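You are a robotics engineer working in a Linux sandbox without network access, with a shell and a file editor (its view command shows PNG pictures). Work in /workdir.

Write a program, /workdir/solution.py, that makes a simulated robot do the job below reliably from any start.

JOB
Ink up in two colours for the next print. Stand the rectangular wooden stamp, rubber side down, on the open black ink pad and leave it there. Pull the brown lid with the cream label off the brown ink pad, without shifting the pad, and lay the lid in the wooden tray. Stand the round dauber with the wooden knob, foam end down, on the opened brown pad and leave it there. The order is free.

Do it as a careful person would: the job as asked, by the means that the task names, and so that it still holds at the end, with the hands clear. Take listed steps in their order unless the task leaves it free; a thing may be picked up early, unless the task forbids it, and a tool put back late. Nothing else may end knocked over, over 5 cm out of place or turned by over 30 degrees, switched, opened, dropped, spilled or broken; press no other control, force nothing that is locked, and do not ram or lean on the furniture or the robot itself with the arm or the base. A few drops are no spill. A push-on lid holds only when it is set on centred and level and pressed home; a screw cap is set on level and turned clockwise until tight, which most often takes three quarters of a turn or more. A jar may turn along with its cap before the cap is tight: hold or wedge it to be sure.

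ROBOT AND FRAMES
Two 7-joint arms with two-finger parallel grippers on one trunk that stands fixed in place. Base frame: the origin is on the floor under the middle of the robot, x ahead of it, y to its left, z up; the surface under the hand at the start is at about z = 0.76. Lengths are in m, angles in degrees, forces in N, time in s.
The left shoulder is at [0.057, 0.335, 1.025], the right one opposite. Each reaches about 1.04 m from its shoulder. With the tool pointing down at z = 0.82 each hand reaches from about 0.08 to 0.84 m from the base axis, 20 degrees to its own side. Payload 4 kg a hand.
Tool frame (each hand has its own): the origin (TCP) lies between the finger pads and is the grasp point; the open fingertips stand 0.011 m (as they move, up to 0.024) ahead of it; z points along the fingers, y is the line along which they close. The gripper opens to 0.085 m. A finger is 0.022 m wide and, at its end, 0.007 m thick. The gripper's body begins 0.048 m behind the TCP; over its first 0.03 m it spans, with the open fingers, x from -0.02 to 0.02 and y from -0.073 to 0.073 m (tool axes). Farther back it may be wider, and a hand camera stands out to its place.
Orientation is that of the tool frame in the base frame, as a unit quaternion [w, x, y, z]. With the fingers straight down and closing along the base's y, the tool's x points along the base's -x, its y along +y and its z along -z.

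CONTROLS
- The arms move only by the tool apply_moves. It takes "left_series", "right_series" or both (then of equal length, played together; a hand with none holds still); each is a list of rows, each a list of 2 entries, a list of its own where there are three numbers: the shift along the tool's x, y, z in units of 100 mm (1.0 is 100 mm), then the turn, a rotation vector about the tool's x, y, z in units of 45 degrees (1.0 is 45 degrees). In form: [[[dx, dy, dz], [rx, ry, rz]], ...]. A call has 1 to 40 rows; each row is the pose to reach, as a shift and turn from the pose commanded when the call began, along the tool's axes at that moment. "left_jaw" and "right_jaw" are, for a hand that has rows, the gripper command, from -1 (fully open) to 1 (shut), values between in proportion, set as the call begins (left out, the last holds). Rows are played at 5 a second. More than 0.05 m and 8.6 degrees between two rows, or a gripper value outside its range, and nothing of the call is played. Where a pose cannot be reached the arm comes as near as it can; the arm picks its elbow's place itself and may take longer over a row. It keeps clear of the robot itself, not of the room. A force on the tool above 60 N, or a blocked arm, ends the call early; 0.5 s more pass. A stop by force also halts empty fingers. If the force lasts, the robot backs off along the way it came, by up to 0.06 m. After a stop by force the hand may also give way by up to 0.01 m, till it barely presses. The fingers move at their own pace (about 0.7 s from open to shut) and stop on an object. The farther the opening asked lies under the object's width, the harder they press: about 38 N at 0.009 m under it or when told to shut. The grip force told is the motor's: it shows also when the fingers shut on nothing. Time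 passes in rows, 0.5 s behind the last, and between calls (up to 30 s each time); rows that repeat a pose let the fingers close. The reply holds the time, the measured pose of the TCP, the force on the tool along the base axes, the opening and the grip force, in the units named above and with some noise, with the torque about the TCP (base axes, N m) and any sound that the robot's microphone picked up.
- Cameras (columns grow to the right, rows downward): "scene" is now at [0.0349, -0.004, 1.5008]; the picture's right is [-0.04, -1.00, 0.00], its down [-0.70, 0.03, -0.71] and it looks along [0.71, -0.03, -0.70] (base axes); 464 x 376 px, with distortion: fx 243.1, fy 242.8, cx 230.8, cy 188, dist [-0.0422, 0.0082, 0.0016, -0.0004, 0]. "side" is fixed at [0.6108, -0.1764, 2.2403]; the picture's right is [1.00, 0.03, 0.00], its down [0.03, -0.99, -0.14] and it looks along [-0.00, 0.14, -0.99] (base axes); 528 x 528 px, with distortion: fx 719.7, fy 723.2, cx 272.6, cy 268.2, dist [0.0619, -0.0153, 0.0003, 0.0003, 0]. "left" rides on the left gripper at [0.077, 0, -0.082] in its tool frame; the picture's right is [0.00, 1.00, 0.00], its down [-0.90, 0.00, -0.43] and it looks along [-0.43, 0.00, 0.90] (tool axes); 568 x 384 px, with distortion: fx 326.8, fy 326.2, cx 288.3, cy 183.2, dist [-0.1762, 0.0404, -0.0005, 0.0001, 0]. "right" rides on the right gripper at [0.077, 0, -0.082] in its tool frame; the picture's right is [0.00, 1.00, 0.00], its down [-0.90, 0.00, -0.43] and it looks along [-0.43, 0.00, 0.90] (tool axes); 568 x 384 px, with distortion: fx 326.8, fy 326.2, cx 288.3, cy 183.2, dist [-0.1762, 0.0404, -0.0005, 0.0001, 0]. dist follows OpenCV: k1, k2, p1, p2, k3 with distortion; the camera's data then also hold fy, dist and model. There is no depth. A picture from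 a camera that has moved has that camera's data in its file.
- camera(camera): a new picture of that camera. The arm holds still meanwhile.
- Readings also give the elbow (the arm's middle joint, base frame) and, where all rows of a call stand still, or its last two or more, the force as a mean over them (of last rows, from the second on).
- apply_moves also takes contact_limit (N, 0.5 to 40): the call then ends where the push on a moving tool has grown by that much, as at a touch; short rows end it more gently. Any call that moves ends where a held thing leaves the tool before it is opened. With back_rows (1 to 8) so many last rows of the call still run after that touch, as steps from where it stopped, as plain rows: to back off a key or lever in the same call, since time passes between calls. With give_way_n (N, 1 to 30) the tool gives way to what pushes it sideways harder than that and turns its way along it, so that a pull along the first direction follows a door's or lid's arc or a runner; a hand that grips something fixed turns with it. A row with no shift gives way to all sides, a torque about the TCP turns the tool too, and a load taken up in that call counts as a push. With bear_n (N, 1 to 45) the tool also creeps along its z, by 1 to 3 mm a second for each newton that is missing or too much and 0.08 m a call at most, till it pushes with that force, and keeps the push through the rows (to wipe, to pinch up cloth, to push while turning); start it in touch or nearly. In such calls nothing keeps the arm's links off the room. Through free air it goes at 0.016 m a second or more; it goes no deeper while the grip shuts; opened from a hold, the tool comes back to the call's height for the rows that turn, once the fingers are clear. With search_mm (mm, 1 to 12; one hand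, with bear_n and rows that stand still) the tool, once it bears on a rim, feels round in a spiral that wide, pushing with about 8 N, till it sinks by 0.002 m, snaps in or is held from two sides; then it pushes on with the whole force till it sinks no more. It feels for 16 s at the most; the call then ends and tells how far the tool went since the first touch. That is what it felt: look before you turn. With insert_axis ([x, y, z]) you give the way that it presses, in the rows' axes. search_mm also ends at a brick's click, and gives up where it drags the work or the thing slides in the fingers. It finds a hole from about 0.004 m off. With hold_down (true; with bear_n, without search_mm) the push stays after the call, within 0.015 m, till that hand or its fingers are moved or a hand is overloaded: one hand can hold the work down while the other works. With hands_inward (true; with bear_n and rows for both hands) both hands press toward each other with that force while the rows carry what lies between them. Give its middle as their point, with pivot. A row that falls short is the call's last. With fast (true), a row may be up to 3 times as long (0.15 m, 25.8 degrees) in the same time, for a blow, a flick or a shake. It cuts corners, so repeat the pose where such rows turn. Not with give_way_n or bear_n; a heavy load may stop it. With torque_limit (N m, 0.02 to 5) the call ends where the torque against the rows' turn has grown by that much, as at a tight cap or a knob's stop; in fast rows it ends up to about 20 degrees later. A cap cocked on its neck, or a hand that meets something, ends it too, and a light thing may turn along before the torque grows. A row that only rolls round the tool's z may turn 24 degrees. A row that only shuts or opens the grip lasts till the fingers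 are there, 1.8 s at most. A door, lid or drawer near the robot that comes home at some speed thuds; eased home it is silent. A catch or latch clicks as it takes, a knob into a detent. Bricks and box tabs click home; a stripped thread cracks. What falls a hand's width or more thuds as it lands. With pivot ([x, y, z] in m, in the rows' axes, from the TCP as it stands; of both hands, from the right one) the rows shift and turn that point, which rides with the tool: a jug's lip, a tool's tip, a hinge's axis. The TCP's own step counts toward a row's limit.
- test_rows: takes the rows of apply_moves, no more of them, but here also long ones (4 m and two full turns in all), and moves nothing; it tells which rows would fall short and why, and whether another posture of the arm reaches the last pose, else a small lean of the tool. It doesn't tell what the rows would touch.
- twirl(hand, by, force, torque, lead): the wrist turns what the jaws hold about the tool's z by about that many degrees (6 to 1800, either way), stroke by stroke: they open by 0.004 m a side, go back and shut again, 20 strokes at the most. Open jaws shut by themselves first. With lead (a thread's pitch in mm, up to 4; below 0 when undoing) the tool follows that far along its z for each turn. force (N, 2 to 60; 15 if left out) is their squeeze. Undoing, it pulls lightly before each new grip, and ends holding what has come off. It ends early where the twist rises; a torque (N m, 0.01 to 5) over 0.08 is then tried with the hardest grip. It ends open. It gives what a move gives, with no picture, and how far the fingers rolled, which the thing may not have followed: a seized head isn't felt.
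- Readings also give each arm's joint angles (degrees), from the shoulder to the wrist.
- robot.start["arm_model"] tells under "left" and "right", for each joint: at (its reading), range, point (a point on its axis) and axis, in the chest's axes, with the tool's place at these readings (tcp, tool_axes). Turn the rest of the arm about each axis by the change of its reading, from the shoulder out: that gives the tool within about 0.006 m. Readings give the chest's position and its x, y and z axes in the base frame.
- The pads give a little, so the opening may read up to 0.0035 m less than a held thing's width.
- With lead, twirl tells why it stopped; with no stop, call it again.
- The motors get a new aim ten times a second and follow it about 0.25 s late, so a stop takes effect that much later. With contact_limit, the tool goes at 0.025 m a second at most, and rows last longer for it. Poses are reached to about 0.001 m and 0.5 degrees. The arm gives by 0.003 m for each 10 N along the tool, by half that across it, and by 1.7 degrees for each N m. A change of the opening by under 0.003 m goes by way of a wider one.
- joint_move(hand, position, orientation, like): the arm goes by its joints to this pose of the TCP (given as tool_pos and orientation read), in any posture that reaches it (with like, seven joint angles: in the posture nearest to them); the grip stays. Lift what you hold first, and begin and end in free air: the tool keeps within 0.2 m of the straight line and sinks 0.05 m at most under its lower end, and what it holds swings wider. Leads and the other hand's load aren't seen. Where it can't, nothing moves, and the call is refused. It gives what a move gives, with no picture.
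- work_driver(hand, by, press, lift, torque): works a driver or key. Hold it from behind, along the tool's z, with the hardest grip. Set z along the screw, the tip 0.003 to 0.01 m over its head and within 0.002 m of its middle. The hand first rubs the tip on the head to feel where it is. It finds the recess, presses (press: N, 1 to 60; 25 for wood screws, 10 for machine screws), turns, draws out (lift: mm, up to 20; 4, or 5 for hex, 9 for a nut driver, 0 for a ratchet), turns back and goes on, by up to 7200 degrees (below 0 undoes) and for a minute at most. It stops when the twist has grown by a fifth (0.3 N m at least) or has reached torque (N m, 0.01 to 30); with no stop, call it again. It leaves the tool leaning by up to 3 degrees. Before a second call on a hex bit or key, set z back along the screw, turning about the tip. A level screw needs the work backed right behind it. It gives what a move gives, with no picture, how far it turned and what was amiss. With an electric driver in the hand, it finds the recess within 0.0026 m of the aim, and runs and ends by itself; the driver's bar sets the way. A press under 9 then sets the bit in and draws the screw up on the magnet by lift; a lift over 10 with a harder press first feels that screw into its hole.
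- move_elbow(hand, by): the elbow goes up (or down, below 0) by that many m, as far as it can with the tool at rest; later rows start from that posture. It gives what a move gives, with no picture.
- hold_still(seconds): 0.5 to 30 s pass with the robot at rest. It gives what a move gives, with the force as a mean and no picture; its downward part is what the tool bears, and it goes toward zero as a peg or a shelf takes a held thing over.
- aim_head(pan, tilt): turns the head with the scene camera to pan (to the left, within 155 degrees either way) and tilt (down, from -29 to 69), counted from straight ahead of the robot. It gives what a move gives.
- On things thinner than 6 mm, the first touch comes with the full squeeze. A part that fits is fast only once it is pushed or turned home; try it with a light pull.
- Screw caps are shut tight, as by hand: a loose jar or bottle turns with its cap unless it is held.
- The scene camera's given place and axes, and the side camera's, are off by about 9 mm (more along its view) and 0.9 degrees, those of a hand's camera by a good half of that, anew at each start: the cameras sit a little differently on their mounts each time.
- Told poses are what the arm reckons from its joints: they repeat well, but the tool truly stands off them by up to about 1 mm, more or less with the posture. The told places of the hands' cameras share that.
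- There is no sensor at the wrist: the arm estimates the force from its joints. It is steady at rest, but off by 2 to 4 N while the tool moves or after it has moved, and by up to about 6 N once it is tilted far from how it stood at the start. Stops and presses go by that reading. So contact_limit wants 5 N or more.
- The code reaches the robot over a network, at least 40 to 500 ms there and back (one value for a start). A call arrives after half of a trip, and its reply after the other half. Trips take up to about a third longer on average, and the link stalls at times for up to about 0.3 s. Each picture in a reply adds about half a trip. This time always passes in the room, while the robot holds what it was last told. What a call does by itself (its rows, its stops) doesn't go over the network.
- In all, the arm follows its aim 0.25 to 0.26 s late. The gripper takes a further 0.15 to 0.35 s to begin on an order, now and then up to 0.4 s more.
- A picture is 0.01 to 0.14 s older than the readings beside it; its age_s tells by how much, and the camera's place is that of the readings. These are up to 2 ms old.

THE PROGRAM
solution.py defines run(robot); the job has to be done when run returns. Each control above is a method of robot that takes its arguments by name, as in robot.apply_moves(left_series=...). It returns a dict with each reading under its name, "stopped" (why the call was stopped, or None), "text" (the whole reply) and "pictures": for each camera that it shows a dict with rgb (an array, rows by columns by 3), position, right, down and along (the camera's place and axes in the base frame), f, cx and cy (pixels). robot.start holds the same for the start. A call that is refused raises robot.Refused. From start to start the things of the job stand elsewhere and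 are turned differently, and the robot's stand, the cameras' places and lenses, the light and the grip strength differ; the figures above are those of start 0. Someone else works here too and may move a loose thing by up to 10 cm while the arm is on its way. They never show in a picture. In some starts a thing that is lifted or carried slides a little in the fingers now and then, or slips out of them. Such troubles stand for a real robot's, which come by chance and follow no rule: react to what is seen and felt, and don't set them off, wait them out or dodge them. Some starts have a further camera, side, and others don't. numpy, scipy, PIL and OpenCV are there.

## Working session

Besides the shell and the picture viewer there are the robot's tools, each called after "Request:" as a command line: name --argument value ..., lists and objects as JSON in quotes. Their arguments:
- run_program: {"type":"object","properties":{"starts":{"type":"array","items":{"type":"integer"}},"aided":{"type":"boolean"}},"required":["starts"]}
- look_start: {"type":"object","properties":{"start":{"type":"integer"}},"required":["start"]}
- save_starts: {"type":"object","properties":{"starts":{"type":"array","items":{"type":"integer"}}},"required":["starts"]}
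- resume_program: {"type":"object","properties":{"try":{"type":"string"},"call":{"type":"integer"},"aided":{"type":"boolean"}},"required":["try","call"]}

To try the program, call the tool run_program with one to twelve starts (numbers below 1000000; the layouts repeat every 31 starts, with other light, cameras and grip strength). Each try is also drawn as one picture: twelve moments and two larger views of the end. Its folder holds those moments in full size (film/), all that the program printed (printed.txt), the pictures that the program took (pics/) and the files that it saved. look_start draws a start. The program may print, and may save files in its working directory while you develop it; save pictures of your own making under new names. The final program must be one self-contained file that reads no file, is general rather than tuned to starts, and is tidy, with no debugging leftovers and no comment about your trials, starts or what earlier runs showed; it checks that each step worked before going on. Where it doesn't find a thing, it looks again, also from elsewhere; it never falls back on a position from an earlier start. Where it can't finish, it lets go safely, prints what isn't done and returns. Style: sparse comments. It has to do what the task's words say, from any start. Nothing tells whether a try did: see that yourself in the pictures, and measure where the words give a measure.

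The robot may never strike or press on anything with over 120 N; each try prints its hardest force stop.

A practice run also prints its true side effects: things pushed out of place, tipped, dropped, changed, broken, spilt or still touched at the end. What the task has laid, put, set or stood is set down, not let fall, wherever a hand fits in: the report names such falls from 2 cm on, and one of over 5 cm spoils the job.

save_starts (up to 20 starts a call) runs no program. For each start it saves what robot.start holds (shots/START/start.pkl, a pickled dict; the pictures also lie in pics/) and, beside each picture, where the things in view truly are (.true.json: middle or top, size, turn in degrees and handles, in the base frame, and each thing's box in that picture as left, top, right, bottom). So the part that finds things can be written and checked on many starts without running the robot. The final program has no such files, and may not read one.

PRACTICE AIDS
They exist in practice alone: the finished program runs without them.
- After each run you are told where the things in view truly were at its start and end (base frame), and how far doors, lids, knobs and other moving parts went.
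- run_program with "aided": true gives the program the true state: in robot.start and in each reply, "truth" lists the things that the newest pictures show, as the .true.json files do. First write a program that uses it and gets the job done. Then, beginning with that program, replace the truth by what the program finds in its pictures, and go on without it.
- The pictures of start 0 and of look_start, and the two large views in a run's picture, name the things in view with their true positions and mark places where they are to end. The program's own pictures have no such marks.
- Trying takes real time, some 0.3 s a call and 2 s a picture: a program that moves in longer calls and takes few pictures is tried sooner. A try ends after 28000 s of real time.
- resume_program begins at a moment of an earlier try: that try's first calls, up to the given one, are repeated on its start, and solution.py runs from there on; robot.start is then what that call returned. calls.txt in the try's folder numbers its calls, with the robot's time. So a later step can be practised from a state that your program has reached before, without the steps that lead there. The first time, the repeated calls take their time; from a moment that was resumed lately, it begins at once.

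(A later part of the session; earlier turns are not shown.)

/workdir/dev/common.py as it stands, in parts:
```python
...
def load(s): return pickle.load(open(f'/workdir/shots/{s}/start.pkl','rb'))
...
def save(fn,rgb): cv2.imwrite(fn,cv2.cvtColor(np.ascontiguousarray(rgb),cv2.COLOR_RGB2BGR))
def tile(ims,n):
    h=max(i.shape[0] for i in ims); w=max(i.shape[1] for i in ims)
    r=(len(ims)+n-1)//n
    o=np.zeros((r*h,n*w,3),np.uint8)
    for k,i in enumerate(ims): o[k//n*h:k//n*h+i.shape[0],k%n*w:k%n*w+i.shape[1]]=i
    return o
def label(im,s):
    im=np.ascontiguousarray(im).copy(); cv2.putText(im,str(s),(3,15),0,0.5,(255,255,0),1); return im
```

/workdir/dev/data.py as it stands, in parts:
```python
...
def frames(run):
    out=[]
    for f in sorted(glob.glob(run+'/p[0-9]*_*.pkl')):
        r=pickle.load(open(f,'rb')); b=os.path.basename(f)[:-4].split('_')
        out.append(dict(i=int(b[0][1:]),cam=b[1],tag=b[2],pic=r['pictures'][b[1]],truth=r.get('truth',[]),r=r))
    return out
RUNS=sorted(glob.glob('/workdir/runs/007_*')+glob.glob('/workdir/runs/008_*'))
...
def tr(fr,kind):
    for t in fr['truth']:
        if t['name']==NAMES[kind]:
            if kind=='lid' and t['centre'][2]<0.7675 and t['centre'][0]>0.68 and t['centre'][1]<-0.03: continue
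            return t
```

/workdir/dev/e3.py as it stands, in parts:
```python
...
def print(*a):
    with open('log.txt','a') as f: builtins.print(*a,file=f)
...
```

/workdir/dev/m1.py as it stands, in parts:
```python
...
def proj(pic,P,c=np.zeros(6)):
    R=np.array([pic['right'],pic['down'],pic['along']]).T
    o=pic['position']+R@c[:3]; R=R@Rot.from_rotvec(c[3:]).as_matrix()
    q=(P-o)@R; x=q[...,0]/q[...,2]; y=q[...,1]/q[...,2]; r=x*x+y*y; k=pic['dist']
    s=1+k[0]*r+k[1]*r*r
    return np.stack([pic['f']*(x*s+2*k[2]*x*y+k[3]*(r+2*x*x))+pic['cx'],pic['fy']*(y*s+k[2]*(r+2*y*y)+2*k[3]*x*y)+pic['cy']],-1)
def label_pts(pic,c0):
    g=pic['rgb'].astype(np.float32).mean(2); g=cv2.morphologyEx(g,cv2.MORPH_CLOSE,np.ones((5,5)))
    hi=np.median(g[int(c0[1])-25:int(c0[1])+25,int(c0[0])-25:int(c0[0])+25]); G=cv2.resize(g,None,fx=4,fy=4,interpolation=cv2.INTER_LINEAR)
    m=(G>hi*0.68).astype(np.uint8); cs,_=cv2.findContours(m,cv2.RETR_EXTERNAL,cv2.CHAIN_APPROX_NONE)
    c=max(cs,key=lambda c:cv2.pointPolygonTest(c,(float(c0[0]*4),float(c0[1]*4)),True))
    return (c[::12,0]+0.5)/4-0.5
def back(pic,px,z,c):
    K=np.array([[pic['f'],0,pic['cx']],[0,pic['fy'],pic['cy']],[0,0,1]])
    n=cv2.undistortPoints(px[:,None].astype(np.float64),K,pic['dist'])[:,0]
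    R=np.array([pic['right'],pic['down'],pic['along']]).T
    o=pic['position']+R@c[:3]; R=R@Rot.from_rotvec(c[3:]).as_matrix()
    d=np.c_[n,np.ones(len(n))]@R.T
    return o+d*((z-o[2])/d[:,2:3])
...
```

```bash
cd /workdir && ls && ls dev runs && cat dev/lib0.py && cat dev/e3.py
```

```text
dev
pics
runs
shots
solution.py
start0
dev:
cal0.pkl
common.py
data.py
e1.py
e2.py
e3.py
lib0.py
m1.py
s1.png
scene.png
sheet.png
sheet.py
side.png

runs:
003_start0
004_start0
005_start0
006_start1
007_start2
007_start3
007_start7
007_start9
008_start10
008_start11
008_start12
008_start24
008_start4
008_start5
008_start6
008_start8
import numpy as np, cv2, pickle
from scipy.spatial.transform import Rotation as Rot

def tool(yaw=0.0, tilt=0.0):
    """camera outward; tilt leans the fingers toward heading yaw"""
    R0 = np.diag([1.0, -1.0, -1.0])
    return Rot.from_euler('z', yaw, degrees=True).as_matrix() @ Rot.from_euler('y', -tilt, degrees=True).as_matrix() @ R0

def qmat(q): return Rot.from_quat([q[1], q[2], q[3], q[0]]).as_matrix()
def mquat(R):
    q = Rot.from_matrix(R).as_quat(); return [float(q[3]), float(q[0]), float(q[1]), float(q[2])]

class Bot:
    def __init__(s, robot):
        s.r = robot; s.last = robot.start; s.n = 0; s.log=[]
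    def pose(s, h): return np.array(s.last[h+'_tool_pos'], float), qmat(s.last[h+'_orientation'])
    def rows(s, h, pts, step=0.045, turn=8.0):
        p0, R0 = s.pose(h); out = []; pa, Ra = p0, R0
        for p, R in pts:
            p = np.array(p, float)
            rv = Rot.from_matrix(Ra.T @ R).as_rotvec()
            n = max(1, int(np.ceil(max(np.linalg.norm(p-pa)/step, np.degrees(np.linalg.norm(rv))/turn))))
            for k in range(1, n+1):
                pk = pa+(p-pa)*k/n; Rk = Ra @ Rot.from_rotvec(rv*k/n).as_matrix()
                out.append([(R0.T@(pk-p0)*10).tolist(), (Rot.from_matrix(R0.T@Rk).as_rotvec(degrees=True)/45).tolist()])
            pa, Ra = p, R
        return out
    def go(s, h, pts, jaw=None, step=0.045, turn=8.0, hold=0, **kw):
        rows = s.rows(h, pts, step, turn); rows += [rows[-1]]*hold
        a = {h+'_series': rows}
        if jaw is not None: a[h+'_jaw'] = jaw
        s.last = s.r.apply_moves(**a, **kw)
        s.show(h); return s.last
    def show(s,h):
        L=s.last
        print(h[0], L['clock'], L[h+'_tool_pos'], 'F', L[h+'_ft_force'], 'w', L[h+'_width'], L[h+'_grasp_force'], 'q', [round(x) for x in L[h+'_joint angles']], L['stopped'] or '', [l for l in L['text'].split('\n') if 'heard' in l or 'short' in l] or '')
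    def jaw(s, h, v, n=3):
        s.last = s.r.apply_moves(**{h+'_series': [[[0,0,0],[0,0,0]]]*n, h+'_jaw': v}); s.show(h)
    def jm(s, h, p, R, **kw):
        s.last = s.r.joint_move(hand=h, position=[float(x) for x in p], orientation=mquat(R), **kw); s.show(h)
    def pic(s, c, tag=''):
        s.last = {**s.last, **s.r.camera(camera=c)}
        pickle.dump({k:v for k,v in s.last.items()}, open(f'p{s.n:02d}_{c}_{tag}.pkl','wb')); s.n += 1; print('   pic',s.n-1,tag)
        return s.last['pictures'][c]
def find(T, name, near=None):
    c=[t for t in T if t['name']==name]
    if near is not None: c.sort(key=lambda t: np.linalg.norm(np.array(t['centre'][:2])-near[:2]))
    return c[0]
def jawv(w): return float(np.clip(1-2*w/0.085,-1,1))
CAM=np.array([0.077,0,-0.082]); AL=np.array([-0.43,0,0.903]); DN=np.array([-0.903,0,-0.43])
SH={'left':np.array([0.057,0.335,1.025]),'right':np.array([0.057,-0.335,1.025])}
SG={'left':1,'right':-1}
def reach(h,p,R): return np.linalg.norm(np.array(p)-0.3095*R[:,2]-SH[h])
def radial(h,p): return np.degrees(np.arctan2(p[1]-SH[h][1],p[0]-SH[h][0]))
def view(p,yaw,tilt,d):
    R=tool(yaw,tilt); v=AL-0.12*DN; v/=np.linalg.norm(v)
    return np.array(p)-R@(v*d+CAM),R
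def viewr(h,p,yaw,d,t0=25):
    for t in range(t0,66,5):
        q,R=view(p,yaw,t,d)
        if reach(h,q,R)<0.71: break
    return q,R
def wrap(a,m=360): return (a+m/2)%m-m/2
def tip(w): return 0.011+0.057*(np.sqrt(1-((w/2-0.0063)/0.057)**2)-0.772)
NEU=[0,35,-15,95,0,20,0]
import builtins
def print(*a):
    with open('log.txt','a') as f: builtins.print(*a,file=f)
def run(robot):
    b = Bot(robot); K={}
    def upd():
        for t in b.last['truth']:
            n=t['name']
            if n=='ink pad lid':
                n='blid' if t['centre'][2]<0.7675 and t['centre'][0]>0.68 and t['centre'][1]<-0.03 else 'lid'
            if n in ('lid','sepia ink pad','wooden stamp','black ink pad','ink dauber','tray for finished cards'):
                if n in K and (np.linalg.norm(np.array(K[n]['centre'])-t['centre'])>0.003 or abs(K[n]['tilt']-t['tilt'])>3): print('MOVED',n,t['centre'],t['yaw'],t['tilt'])
                K[n]=t
    blid=np.array([9,9,9.])
    for t in robot.start['truth']:
        if t['name']=='ink pad lid' and t['centre'][2]<0.77: blid=np.array(t['centre'])
    upd()
    def pic(c,tag): b.pic(c,tag); upd()
    def top(n): return np.array(K[n]['centre'][:2]+[K[n]['foot_top_z'][1]])
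    def both(a,c):
        L=b.rows('left',[a]); R=b.rows('right',[c]); n=max(len(L),len(R))+1
        b.last=robot.apply_moves(left_series=L+[L[-1]]*(n-len(L)),right_series=R+[R[-1]]*(n-len(R))); b.show('left'); b.show('right')
    home=lambda h,x=0.50,y=0.27,z=1.09:(np.array([x,SG[h]*y,z]),tool(0,25))
    for h in SH: b.jm(h,*home(h),like=NEU)
    both(home('left'),home('right')); pic('left','sA'); pic('right','sA')
    both(home('left',0.72),home('right',0.72)); pic('left','sB'); pic('right','sB')
    park=lambda h:(np.array([0.5,SG[h]*0.4,1.0]),tool(0,20))
    both(park('left'),park('right'))
    pic('scene','park')
    for h in SH:
        p=top('lid'); r=radial(h,p)
        for yaw,t,d in ((r,28,0.28),(r+SG[h]*70,20,0.18),(r-SG[h]*60,20,0.18),(r,15,0.16)):
            b.go(h,[view(p,yaw,t,d)],hold=1); pic(h,'cal')
        b.go(h,[park(h)])
    # stamp
    st=top('wooden stamp'); bl=top('black ink pad')
    ys=wrap(K['wooden stamp']['yaw']+90,180); yb=wrap(K['black ink pad']['yaw']+90,180)
    best=min((t,max(reach(h,st,tool(ys,t)),reach(h,bl+[0,0,0.03],tool(yb,t))),h) for h in SH for t in range(20,66,5) if max(reach(h,st,tool(ys,t)),reach(h,bl+[0,0,0.03],tool(yb,t)))<0.715 or t==65)
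    t,_,h=best; print('stamp plan',best)
    b.go(h,[viewr(h,bl,radial(h,bl)/2,0.2)],hold=1); pic(h,'black')
    b.go(h,[viewr(h,st,radial(h,st)/2,0.2)],hold=1); pic(h,'stamp')
    st=top('wooden stamp'); ys=wrap(K['wooden stamp']['yaw']+90,180); R=tool(ys,t)
    low=tip(0.066)*np.cos(np.radians(t))+0.011*np.sin(np.radians(t))
    g=np.array([st[0],st[1],0.763+0.005+low]); g[:2]-=R[:2,2]*0.002
    b.go(h,[(g-R[:,2]*0.03+[0,0,0.025],R)],hold=1); pic(h,'stamppre')
    b.go(h,[(g,R)],step=0.015,hold=1); pic(h,'stampat')
    b.jaw(h,jawv(0.058),3); pic(h,'stampgrip')
    b.go(h,[(g+[0,0,0.035],R)],step=0.015); pic(h,'stamplift')
    bl=top('black ink pad'); R2=tool(yb,t); g2=bl+R2@R.T@(g-[st[0],st[1],0.763])
    b.go(h,[(g2+[0,0,0.02],R2)],step=0.025,hold=1); pic(h,'stampover')
    b.go(h,[(g2+[0,0,-0.006],R2)],step=0.002,contact_limit=7); print('want',g2)
    b.jaw(h,-1,3); pic(h,'stamprel')
    b.go(h,[(g2-R2[:,2]*0.03+[0,0,0.04],R2)],step=0.02)
    b.go(h,[viewr(h,bl,radial(h,bl)/2,0.2)],hold=1); pic(h,'stampdone')
    b.go(h,[park(h)])
    # lid
    tr=top('tray for finished cards')
    b.go('left',[viewr('left',tr,radial('left',tr),0.3)],hold=1); pic('left','tray')
    b.go('left',[park('left')])
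    pad=top('lid'); pad[2]=0.76; H=tool(0,60)
    b.jm('right',pad+[-0.05,0,0.17],H,like=NEU)
    b.go('right',[(pad+[-0.045,0,0.08],H)],jaw=jawv(0.078),hold=1); pic('right','hold')
    pad=top('lid'); pad[2]=0.76
    b.go('right',[(pad+[-0.037,0,0.03],H)],hold=1,step=0.02); pic('right','holdlow')
    b.go('right',[(pad+[-0.037,0,0.01],H)],step=0.002,contact_limit=6)
    b.go('right',[(b.pose('right')[0]+[0,0,0.003],H)],hold=1)
    b.jaw('right',jawv(0.066),4)
    V=tool(0,0)
    b.go('left',[(pad+[0.005,0,0.16],V)],jaw=jawv(0.078),hold=1); pic('left','lid')
    b.go('left',[(pad+[0.005,0,0.028],V)],hold=1,step=0.02)
    b.jaw('left',1.0,4); pic('left','lidgrip')
    b.go('left',[(pad+[0.005,0,0.058],V)],step=0.003,hold=1); print('pop' in b.last['text']); pic('left','lidup'); pic('right','lidup')
    b.jaw('right',jawv(0.078),3)
    b.go('right',[(pad+[-0.075,0,0.045],H),(pad+[-0.075,0,0.17],H)],step=0.03); b.jm('right',*park('right'),like=NEU)
    tr=top('tray for finished cards'); yt=wrap(K['tray for finished cards']['yaw']+90-radial('left',tr),180)+radial('left',tr)
    R2=tool(yt,0); g2=np.array([tr[0],tr[1],0.766+0.02])+R2[:,0]*0.005
    b.go('left',[(pad+[0.005,0,0.065],V),(g2+[0,0,0.04],R2)],step=0.025,hold=1); pic('left','lidover')
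    b.go('left',[(g2+[0,0,0.012],R2)],step=0.015)
    b.go('left',[(g2+[0,0,-0.008],R2)],step=0.002,contact_limit=7); print('want',g2)
    b.jaw('left',jawv(0.08),3)
    b.go('left',[(g2+[0,0,0.06],R2),viewr('left',tr,radial('left',tr),0.3)],hold=1,jaw=None); pic('left','liddone')
    b.go('left',[park('left')],jaw=-1)
    # dauber
    h='right'; pad=top('sepia ink pad')
    b.go(h,[viewr(h,pad,radial(h,pad),0.2)],hold=1,jaw=-1); pic(h,'open')
    d=top('ink dauber'); r=radial(h,d)
    b.go(h,[view(d-[0,0,0.03],r,5,0.2) if reach(h,*view(d-[0,0,0.03],r,5,0.2))<0.72 else view(d-[0,0,0.03],r,50,0.2)],hold=1); pic(h,'dauberside')
    b.go(h,[viewr(h,d,r,0.17)],hold=1); pic(h,'dauber')
    d=top('ink dauber'); r=radial(h,d)
    for t in range(0,60,5):
        if reach(h,d+[0,0,0.04],tool(r,t))<0.71: break
    R=tool(r,t); g=d-[0,0,0.012]
    b.go(h,[(g-R[:,2]*0.05,R)],hold=1); pic(h,'dauberpre')
    b.go(h,[(g,R)],hold=1,step=0.015,jaw=jawv(0.05))
    b.jaw(h,1.0,3); pic(h,'daubergrip')
    b.go(h,[(g+[0,0,0.04],R)],step=0.015); pic(h,'dauberlift')
    pad=top('sepia ink pad'); R2=tool(radial(h,pad),t); g2=pad+[0,0,0.058]
    b.go(h,[(g2+[0,0,0.02],R2)],step=0.025,hold=1); pic(h,'dauberover')
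    b.go(h,[(g2+[0,0,-0.006],R2)],step=0.002,contact_limit=7); print('want',g2)
    b.jaw(h,jawv(0.06),3)
    b.go(h,[(g2-R2[:,2]*0.05,R2),viewr(h,pad+[0,0,0.04],radial(h,pad),0.2)],hold=1); pic(h,'dauberdone')
    b.go(h,[park(h)]); pic('scene','end')
    print({k:(v['centre'],v['yaw'],v['tilt']) for k,v in K.items()})
```

```bash
cd /workdir && cat dev/common.py dev/data.py dev/sheet.py dev/m1.py
```

```text
import pickle, json, glob, os, numpy as np, cv2
def load(s): return pickle.load(open(f'/workdir/shots/{s}/start.pkl','rb'))
def truth(s):
    out={}
    for f in sorted(glob.glob(f'/workdir/shots/{s}/pics/*.true.json')):
        for t in json.load(open(f))['things']:
            out[(t['name'],tuple(t['centre']))]=t
    return list(out.values())
def save(fn,rgb): cv2.imwrite(fn,cv2.cvtColor(np.ascontiguousarray(rgb),cv2.COLOR_RGB2BGR))
def tile(ims,n):
    h=max(i.shape[0] for i in ims); w=max(i.shape[1] for i in ims)
    r=(len(ims)+n-1)//n
    o=np.zeros((r*h,n*w,3),np.uint8)
    for k,i in enumerate(ims): o[k//n*h:k//n*h+i.shape[0],k%n*w:k%n*w+i.shape[1]]=i
    return o
def label(im,s):
    im=np.ascontiguousarray(im).copy(); cv2.putText(im,str(s),(3,15),0,0.5,(255,255,0),1); return im
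from common import *
def frames(run):
    out=[]
    for f in sorted(glob.glob(run+'/p[0-9]*_*.pkl')):
        r=pickle.load(open(f,'rb')); b=os.path.basename(f)[:-4].split('_')
        out.append(dict(i=int(b[0][1:]),cam=b[1],tag=b[2],pic=r['pictures'][b[1]],truth=r.get('truth',[]),r=r))
    return out
RUNS=sorted(glob.glob('/workdir/runs/007_*')+glob.glob('/workdir/runs/008_*'))
NAMES={'stamp':'wooden stamp','black':'black ink pad','brown':'sepia ink pad','tray':'tray for finished cards','dauber':'ink dauber','lid':'ink pad lid'}
def tr(fr,kind):
    for t in fr['truth']:
        if t['name']==NAMES[kind]:
            if kind=='lid' and t['centre'][2]<0.7675 and t['centre'][0]>0.68 and t['centre'][1]<-0.03: continue
            return t
import sys; sys.path.insert(0,'/workdir/dev')
from common import *
# usage: sheet.py cols scale run:idx,idx ...
n=int(sys.argv[1]); k=float(sys.argv[2]); ims=[]
for a in sys.argv[3:]:
    d,ix=a.split(':')
    d=sorted(glob.glob('/workdir/runs/'+d))[-1]
    for i in ix.split(','):
        f=glob.glob(f'{d}/p{int(i):02d}_*.pkl')[0]
        r=pickle.load(open(f,'rb')); c=os.path.basename(f).split('_')[1]
        ims.append(label(cv2.resize(r['pictures'][c]['rgb'],None,fx=k,fy=k,interpolation=cv2.INTER_AREA),os.path.basename(d)[4:]+' '+os.path.basename(f)[:-4]))
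save('/workdir/dev/sheet.png',tile(ims,n))
from data import *
from scipy.spatial.transform import Rotation as Rot
from scipy.optimize import least_squares
def proj(pic,P,c=np.zeros(6)):
    R=np.array([pic['right'],pic['down'],pic['along']]).T
    o=pic['position']+R@c[:3]; R=R@Rot.from_rotvec(c[3:]).as_matrix()
    q=(P-o)@R; x=q[...,0]/q[...,2]; y=q[...,1]/q[...,2]; r=x*x+y*y; k=pic['dist']
    s=1+k[0]*r+k[1]*r*r
    return np.stack([pic['f']*(x*s+2*k[2]*x*y+k[3]*(r+2*x*x))+pic['cx'],pic['fy']*(y*s+k[2]*(r+2*y*y)+2*k[3]*x*y)+pic['cy']],-1)
def label_pts(pic,c0):
    g=pic['rgb'].astype(np.float32).mean(2); g=cv2.morphologyEx(g,cv2.MORPH_CLOSE,np.ones((5,5)))
    hi=np.median(g[int(c0[1])-25:int(c0[1])+25,int(c0[0])-25:int(c0[0])+25]); G=cv2.resize(g,None,fx=4,fy=4,interpolation=cv2.INTER_LINEAR)
    m=(G>hi*0.68).astype(np.uint8); cs,_=cv2.findContours(m,cv2.RETR_EXTERNAL,cv2.CHAIN_APPROX_NONE)
    c=max(cs,key=lambda c:cv2.pointPolygonTest(c,(float(c0[0]*4),float(c0[1]*4)),True))
    return (c[::12,0]+0.5)/4-0.5
def back(pic,px,z,c):
    K=np.array([[pic['f'],0,pic['cx']],[0,pic['fy'],pic['cy']],[0,0,1]])
    n=cv2.undistortPoints(px[:,None].astype(np.float64),K,pic['dist'])[:,0]
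    R=np.array([pic['right'],pic['down'],pic['along']]).T
    o=pic['position']+R@c[:3]; R=R@Rot.from_rotvec(c[3:]).as_matrix()
    d=np.c_[n,np.ones(len(n))]@R.T
    return o+d*((z-o[2])/d[:,2:3])
def calib(F,h):
    V=[f for f in F if f['cam']==h and f['tag']=='cal']; t=tr(V[0],'lid'); p=np.array(t['centre'][:2]+[0.781])
    pts=[label_pts(f['pic'],proj(f['pic'],p)) for f in V]
    def res(x):
        out=[]
        for f,q in zip(V,pts):
            P=back(f['pic'],q,x[8],x[:6])[:,:2]-x[6:8]; a=x[9]; P=P@np.array([[np.cos(a),-np.sin(a)],[np.sin(a),np.cos(a)]])
            d=np.abs(P)-(x[10:12]-x[12]); out.append((np.linalg.norm(np.maximum(d,0),axis=1)+np.minimum(d.max(1),0)-x[12])*1000)
        return np.concatenate(out+[x[:3]/0.02,x[3:6]/0.02])
    s=least_squares(res,np.r_[np.zeros(6),p,0,0.035,0.024,0.007],loss='soft_l1',f_scale=0.3,x_scale=0.01)
    return s,p
if __name__=='__main__':
  C={}
  for run in RUNS:
    F=frames(run)
    for h in ('left','right'):
        s,p=calib(F,h); x=s.x; C[run,h]=x[:6]
        print(run[-8:],h[0],np.round(x[:3]*1000,1),np.round(np.degrees(x[3:6]),2),'err',np.round((x[6:9]-p)*1000,1),round(np.degrees(x[9]),2),np.round(x[10:]*1000,2),round(np.median(abs(s.fun)),2))
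  pickle.dump(C,open('cal0.pkl','wb'))
```

```bash
cd /workdir && python3 dev/sheet.py 4 0.8 008_start5:0,1,2,3,13,14,15,22,23,25,31,32,33,34,37,38
```

```text
(no output)
```

View /workdir/dev/sheet.png

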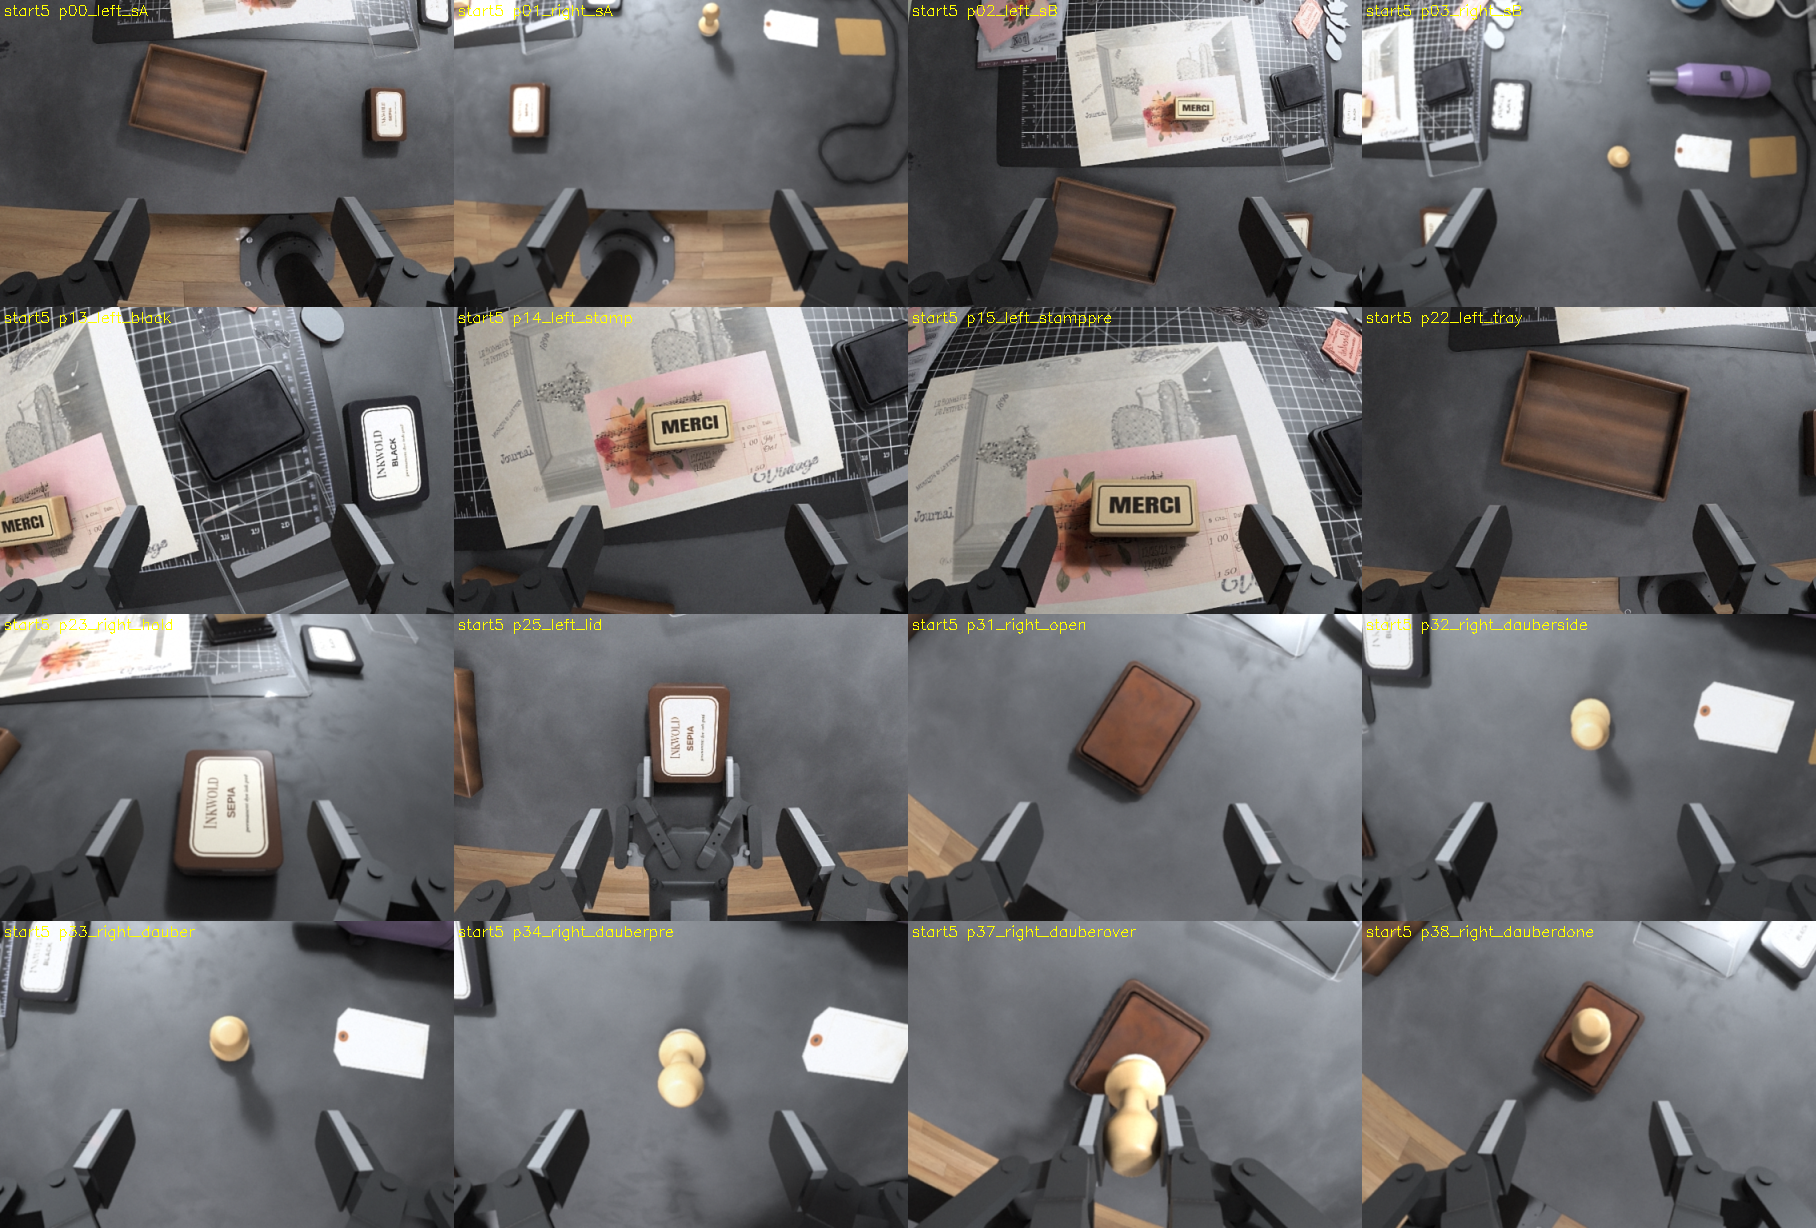

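```bash
cd /workdir/dev && cat > m2.py <<'EOF'
from m1 import *
def calib2(F,h):
    V=[f for f in F if f['cam']==h and f['tag']=='cal']; t=tr(V[0],'lid'); p=np.array(t['centre'][:2]+[0.781])
    pts=[label_pts(f['pic'],proj(f['pic'],p)) for f in V]
    def res(x):
        out=[]
        for f,q in zip(V,pts):
            P=back(f['pic'],q,0.781,x[:6])[:,:2]-x[6:8]; a=x[8]; P=P@np.array([[np.cos(a),-np.sin(a)],[np.sin(a),np.cos(a)]])
            d=np.abs(P)-(x[9:11]-x[11]); out.append((np.linalg.norm(np.maximum(d,0),axis=1)+np.minimum(d.max(1),0)-x[11])*1000)
        return np.concatenate(out+[x[:3]/0.02,x[3:6]/0.02])
    s=least_squares(res,np.r_[np.zeros(6),p[:2],0,0.035,0.024,0.007],loss='soft_l1',f_scale=0.3,x_scale=0.01)
    return s,p
if __name__=='__main__':
  C={}
  for run in RUNS:
    F=frames(run)
    for h in ('left','right'):
        s,p=calib2(F,h); x=s.x; C[run,h]=x[:6]
        print(run[-8:],h[0],np.round(x[:3]*1000,1),np.round(np.degrees(x[3:6]),2),'err',np.round((x[6:8]-p[:2])*1000,1),round(np.degrees(x[8]),2),np.round(x[9:]*1000,2),round(np.median(abs(s.fun)),2))
  pickle.dump(C,open('cal1.pkl','wb'))
EOF
python3 m2.py
cat > m3.py <<'EOF'
from m1 import *
C=pickle.load(open('cal1.pkl','rb'))
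def ortho(f,c,t,z,hx,hy,s):
    a=np.radians(t['yaw']); u=np.array([np.cos(a),np.sin(a),0]); v=np.array([-np.sin(a),np.cos(a),0])
    X,Y=np.meshgrid(np.arange(-hx,hx+1e-9,s),np.arange(hy,-hy-1e-9,-s))
    P=np.array(t['centre'][:2]+[z])+X[...,None]*u+Y[...,None]*v
    q=proj(f['pic'],P,c).astype(np.float32)
    im=cv2.remap(f['pic']['rgb'],q[...,0],q[...,1],cv2.INTER_CUBIC)
    for k in range(0,im.shape[1],int(round(0.01/s))): im[:6,k]=(255,255,0)
    for k in range(0,im.shape[0],int(round(0.01/s))): im[k,:6]=(255,255,0)
    return im
if __name__=='__main__':
  ims=[]
  for run in RUNS[:4]:
    F=frames(run)
    for i,k,z in((14,'stamp',0.788),(13,'black',0.779),(31,'brown',0.777)):
        f=F[i]; im=ortho(f,C[run,f['cam']],tr(f,k),z,0.06,0.05,0.00025)
        if k=='black': im=np.clip(im*2.5,0,255).astype(np.uint8)
        ims.append(im)
  save('sheet.png',tile(ims,3))
EOF
python3 m3.py
```

```text
7_start2 l [-3.8  3.1  7.7] [ 0.31 -0.41  5.12] err [0.1 0.7] -5.12 [37.8  24.86  9.31] 0.1
7_start2 r [-5.6  1.  14. ] [-0.18  0.46  0.02] err [-0.7 -0.9] -0.35 [38.21 25.17  9.53] 0.06
7_start3 l [ 0.7 -2.2 -2.2] [-0.5  -1.06  6.38] err [0.1 0. ] -6.68 [37.77 24.85  9.34] 0.09
7_start3 r [-4.7 -1.7 -2.4] [-0.53  0.43 -0.02] err [0.7 0.4] 0.15 [37.92 24.95  9.4 ] 0.05
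7_start7 l [ 0.5  1.1 -0.8] [ 0.05 -0.2  -0.04] err [-0.3 -0.4] -0.23 [37.89 24.94  9.39] 0.05
7_start7 r [ 2.4 -2.   0.8] [-0.13 -0.13 -0.59] err [0.1 0.1] 0.4 [37.66 24.81  9.46] 0.08
7_start9 l [-2.4 -0.6 -4.4] [-0.1   0.5   0.21] err [-0.2  0.4] 0.27 [38.02 25.01  9.41] 0.08
7_start9 r [-1.1 -1.  -0.3] [-0.69 -0.59 -0.06] err [ 1.8 -0.5] -0.18 [38.19 25.16  9.59] 0.07
_start10 l [ 2.4 -3.9 -4. ] [-0.25  0.31  0.83] err [ 0.8 -0.2] -0.78 [38.01 25.02  9.39] 0.07
_start10 r [-0.  -2.5  3.6] [ 0.18 -0.15  0.  ] err [-0.5  0.1] 0.12 [38.01 25.01  9.41] 0.04
_start11 l [3.7 2.  3.4] [-0.32  0.85 -0.02] err [0.3 0.2] 0.42 [38.23 25.16  9.49] 0.05
_start11 r [-0.8 -1.4 -2.1] [-0.44  0.35 -0.29] err [ 0.1 -0.1] 0.48 [37.85 24.92  9.41] 0.13
_start12 l [ 0.2 -3.2  0.5] [-0.24  0.18 -0.1 ] err [-0.9 -0.4] 0.49 [38.1  25.07  9.43] 0.08
_start12 r [-1.4  1.7  5.4] [-0.35  0.34  0.02] err [-0.5  1.2] 0.05 [38.03 25.04  9.53] 0.05
_start24 l [-0.8 -4.1 -0.4] [-0.1  -0.13  0.03] err [0.  0.5] 0.3 [37.9  24.95  9.4 ] 0.04
_start24 r [-5.   4.1  8.6] [-0.11 -0.13  0.02] err [ 0.9 -0.1] -0.32 [37.95 24.98  9.39] 0.04
8_start4 l [0.3 4.6 6.2] [-0.28  0.43 -0.03] err [0.5 0.1] -0.22 [37.92 24.95  9.43] 0.04
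8_start4 r [-0.4  3.2  0.1] [-0.24  0.34 -1.49] err [-0.4 -0.5] 1.75 [38.31 25.21  9.51] 0.16
8_start5 l [-5.2 -0.4  2. ] [ 0.29  0.31 -0.13] err [-0.1  0.5] 0.26 [37.73 24.82  9.29] 0.1
8_start5 r [2.7 2.3 1.8] [-0.26 -0.03  0.05] err [ 0.7 -1.5] -0.45 [37.97 25.03  9.53] 0.07
8_start6 l [ 5.6  0.4 -0.1] [-0.55 -0.04  0.08] err [ 0.3 -0. ] 0.0 [37.93 24.96  9.4 ] 0.05
8_start6 r [-1.6 -3.3 -3. ] [-0.46 -0.16 -0.2 ] err [ 0.5 -0.7] 0.65 [38.26 25.22  9.58] 0.07
8_start8 l [-0.9  2.1 16.1] [0.04 0.15 0.41] err [-0.9 -0.8] -0.44 [37.83 24.88  9.33] 0.12
8_start8 r [ 3.7 -3.7 -0.3] [-0.32 -0.72  5.  ] err [ 1.4 -1.4] -5.21 [37.94 24.99  9.39] 0.09
```

View /workdir/dev/sheet.png

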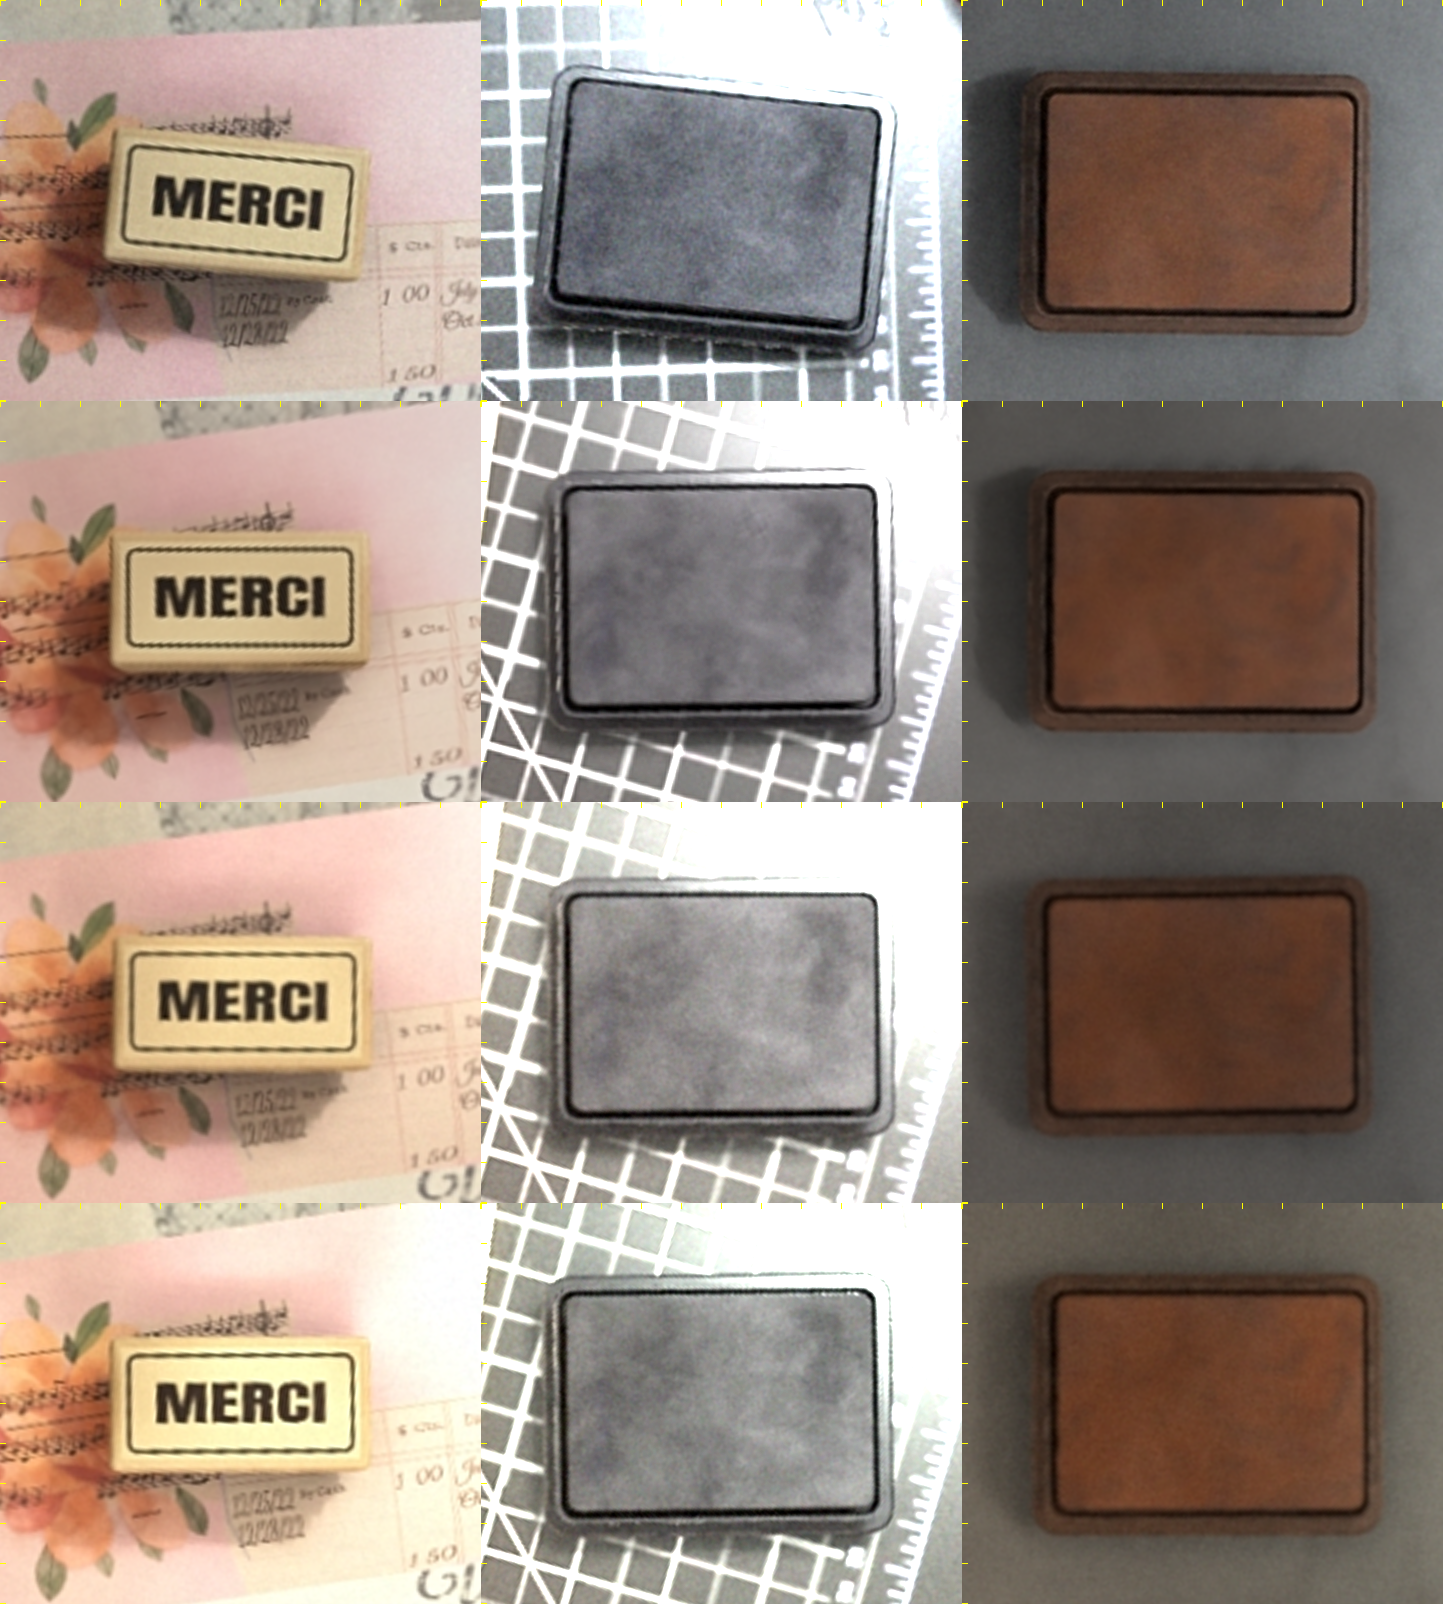

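```bash
cd /workdir/dev && cat > m4.py <<'EOF'
from m1 import *
C=pickle.load(open('cal0.pkl','rb'))
ims=[]
for run in RUNS:
    F=frames(run)
    for f in F:
        t=tr(f,'dauber')
        if t is None or f['cam']=='scene' or t['tilt']>1: continue
        p=np.array(t['centre'][:2]+[t['foot_top_z'][0]]); d=p+[0,0,0.035]-f['pic']['position']; el=np.degrees(np.arcsin(-d[2]/np.linalg.norm(d)))
        q=proj(f['pic'],p+[0,0,0.035],C[run,f['cam']])
        if el<50 and np.linalg.norm(d)<0.3 and 40<q[0]<530 and 40<q[1]<330:
            print(run[-7:],f['i'],f['tag'],round(el),round(np.linalg.norm(d),3))
            u=np.cross(d,[0,0,1]); u/=np.linalg.norm(u); s=0.00025
            X,Z=np.meshgrid(np.arange(-0.03,0.03,s),np.arange(0.09,-0.02,-s))
            q=proj(f['pic'],p+X[...,None]*u+Z[...,None]*np.array([0,0,1.]),C[run,f['cam']]).astype(np.float32)
            im=cv2.remap(f['pic']['rgb'],q[...,0],q[...,1],cv2.INTER_CUBIC)
            im[:6,::40]=(255,255,0); im[::40,:6]=(255,255,0)
            ims.append(label(im,round(el)))
save('sheet2.png',tile(ims[:12],6))
EOF
python3 m4.py | head -20; cd ..; python3 dev/sheet.py 4 0.75 008_start5:18,19,20,21,27,29,30,36 007_start3:18,19,27,29
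```

```text
_start9 23 hold 31 0.296
start11 37 dauberover 44 0.206
start24 25 lid 47 0.281
```

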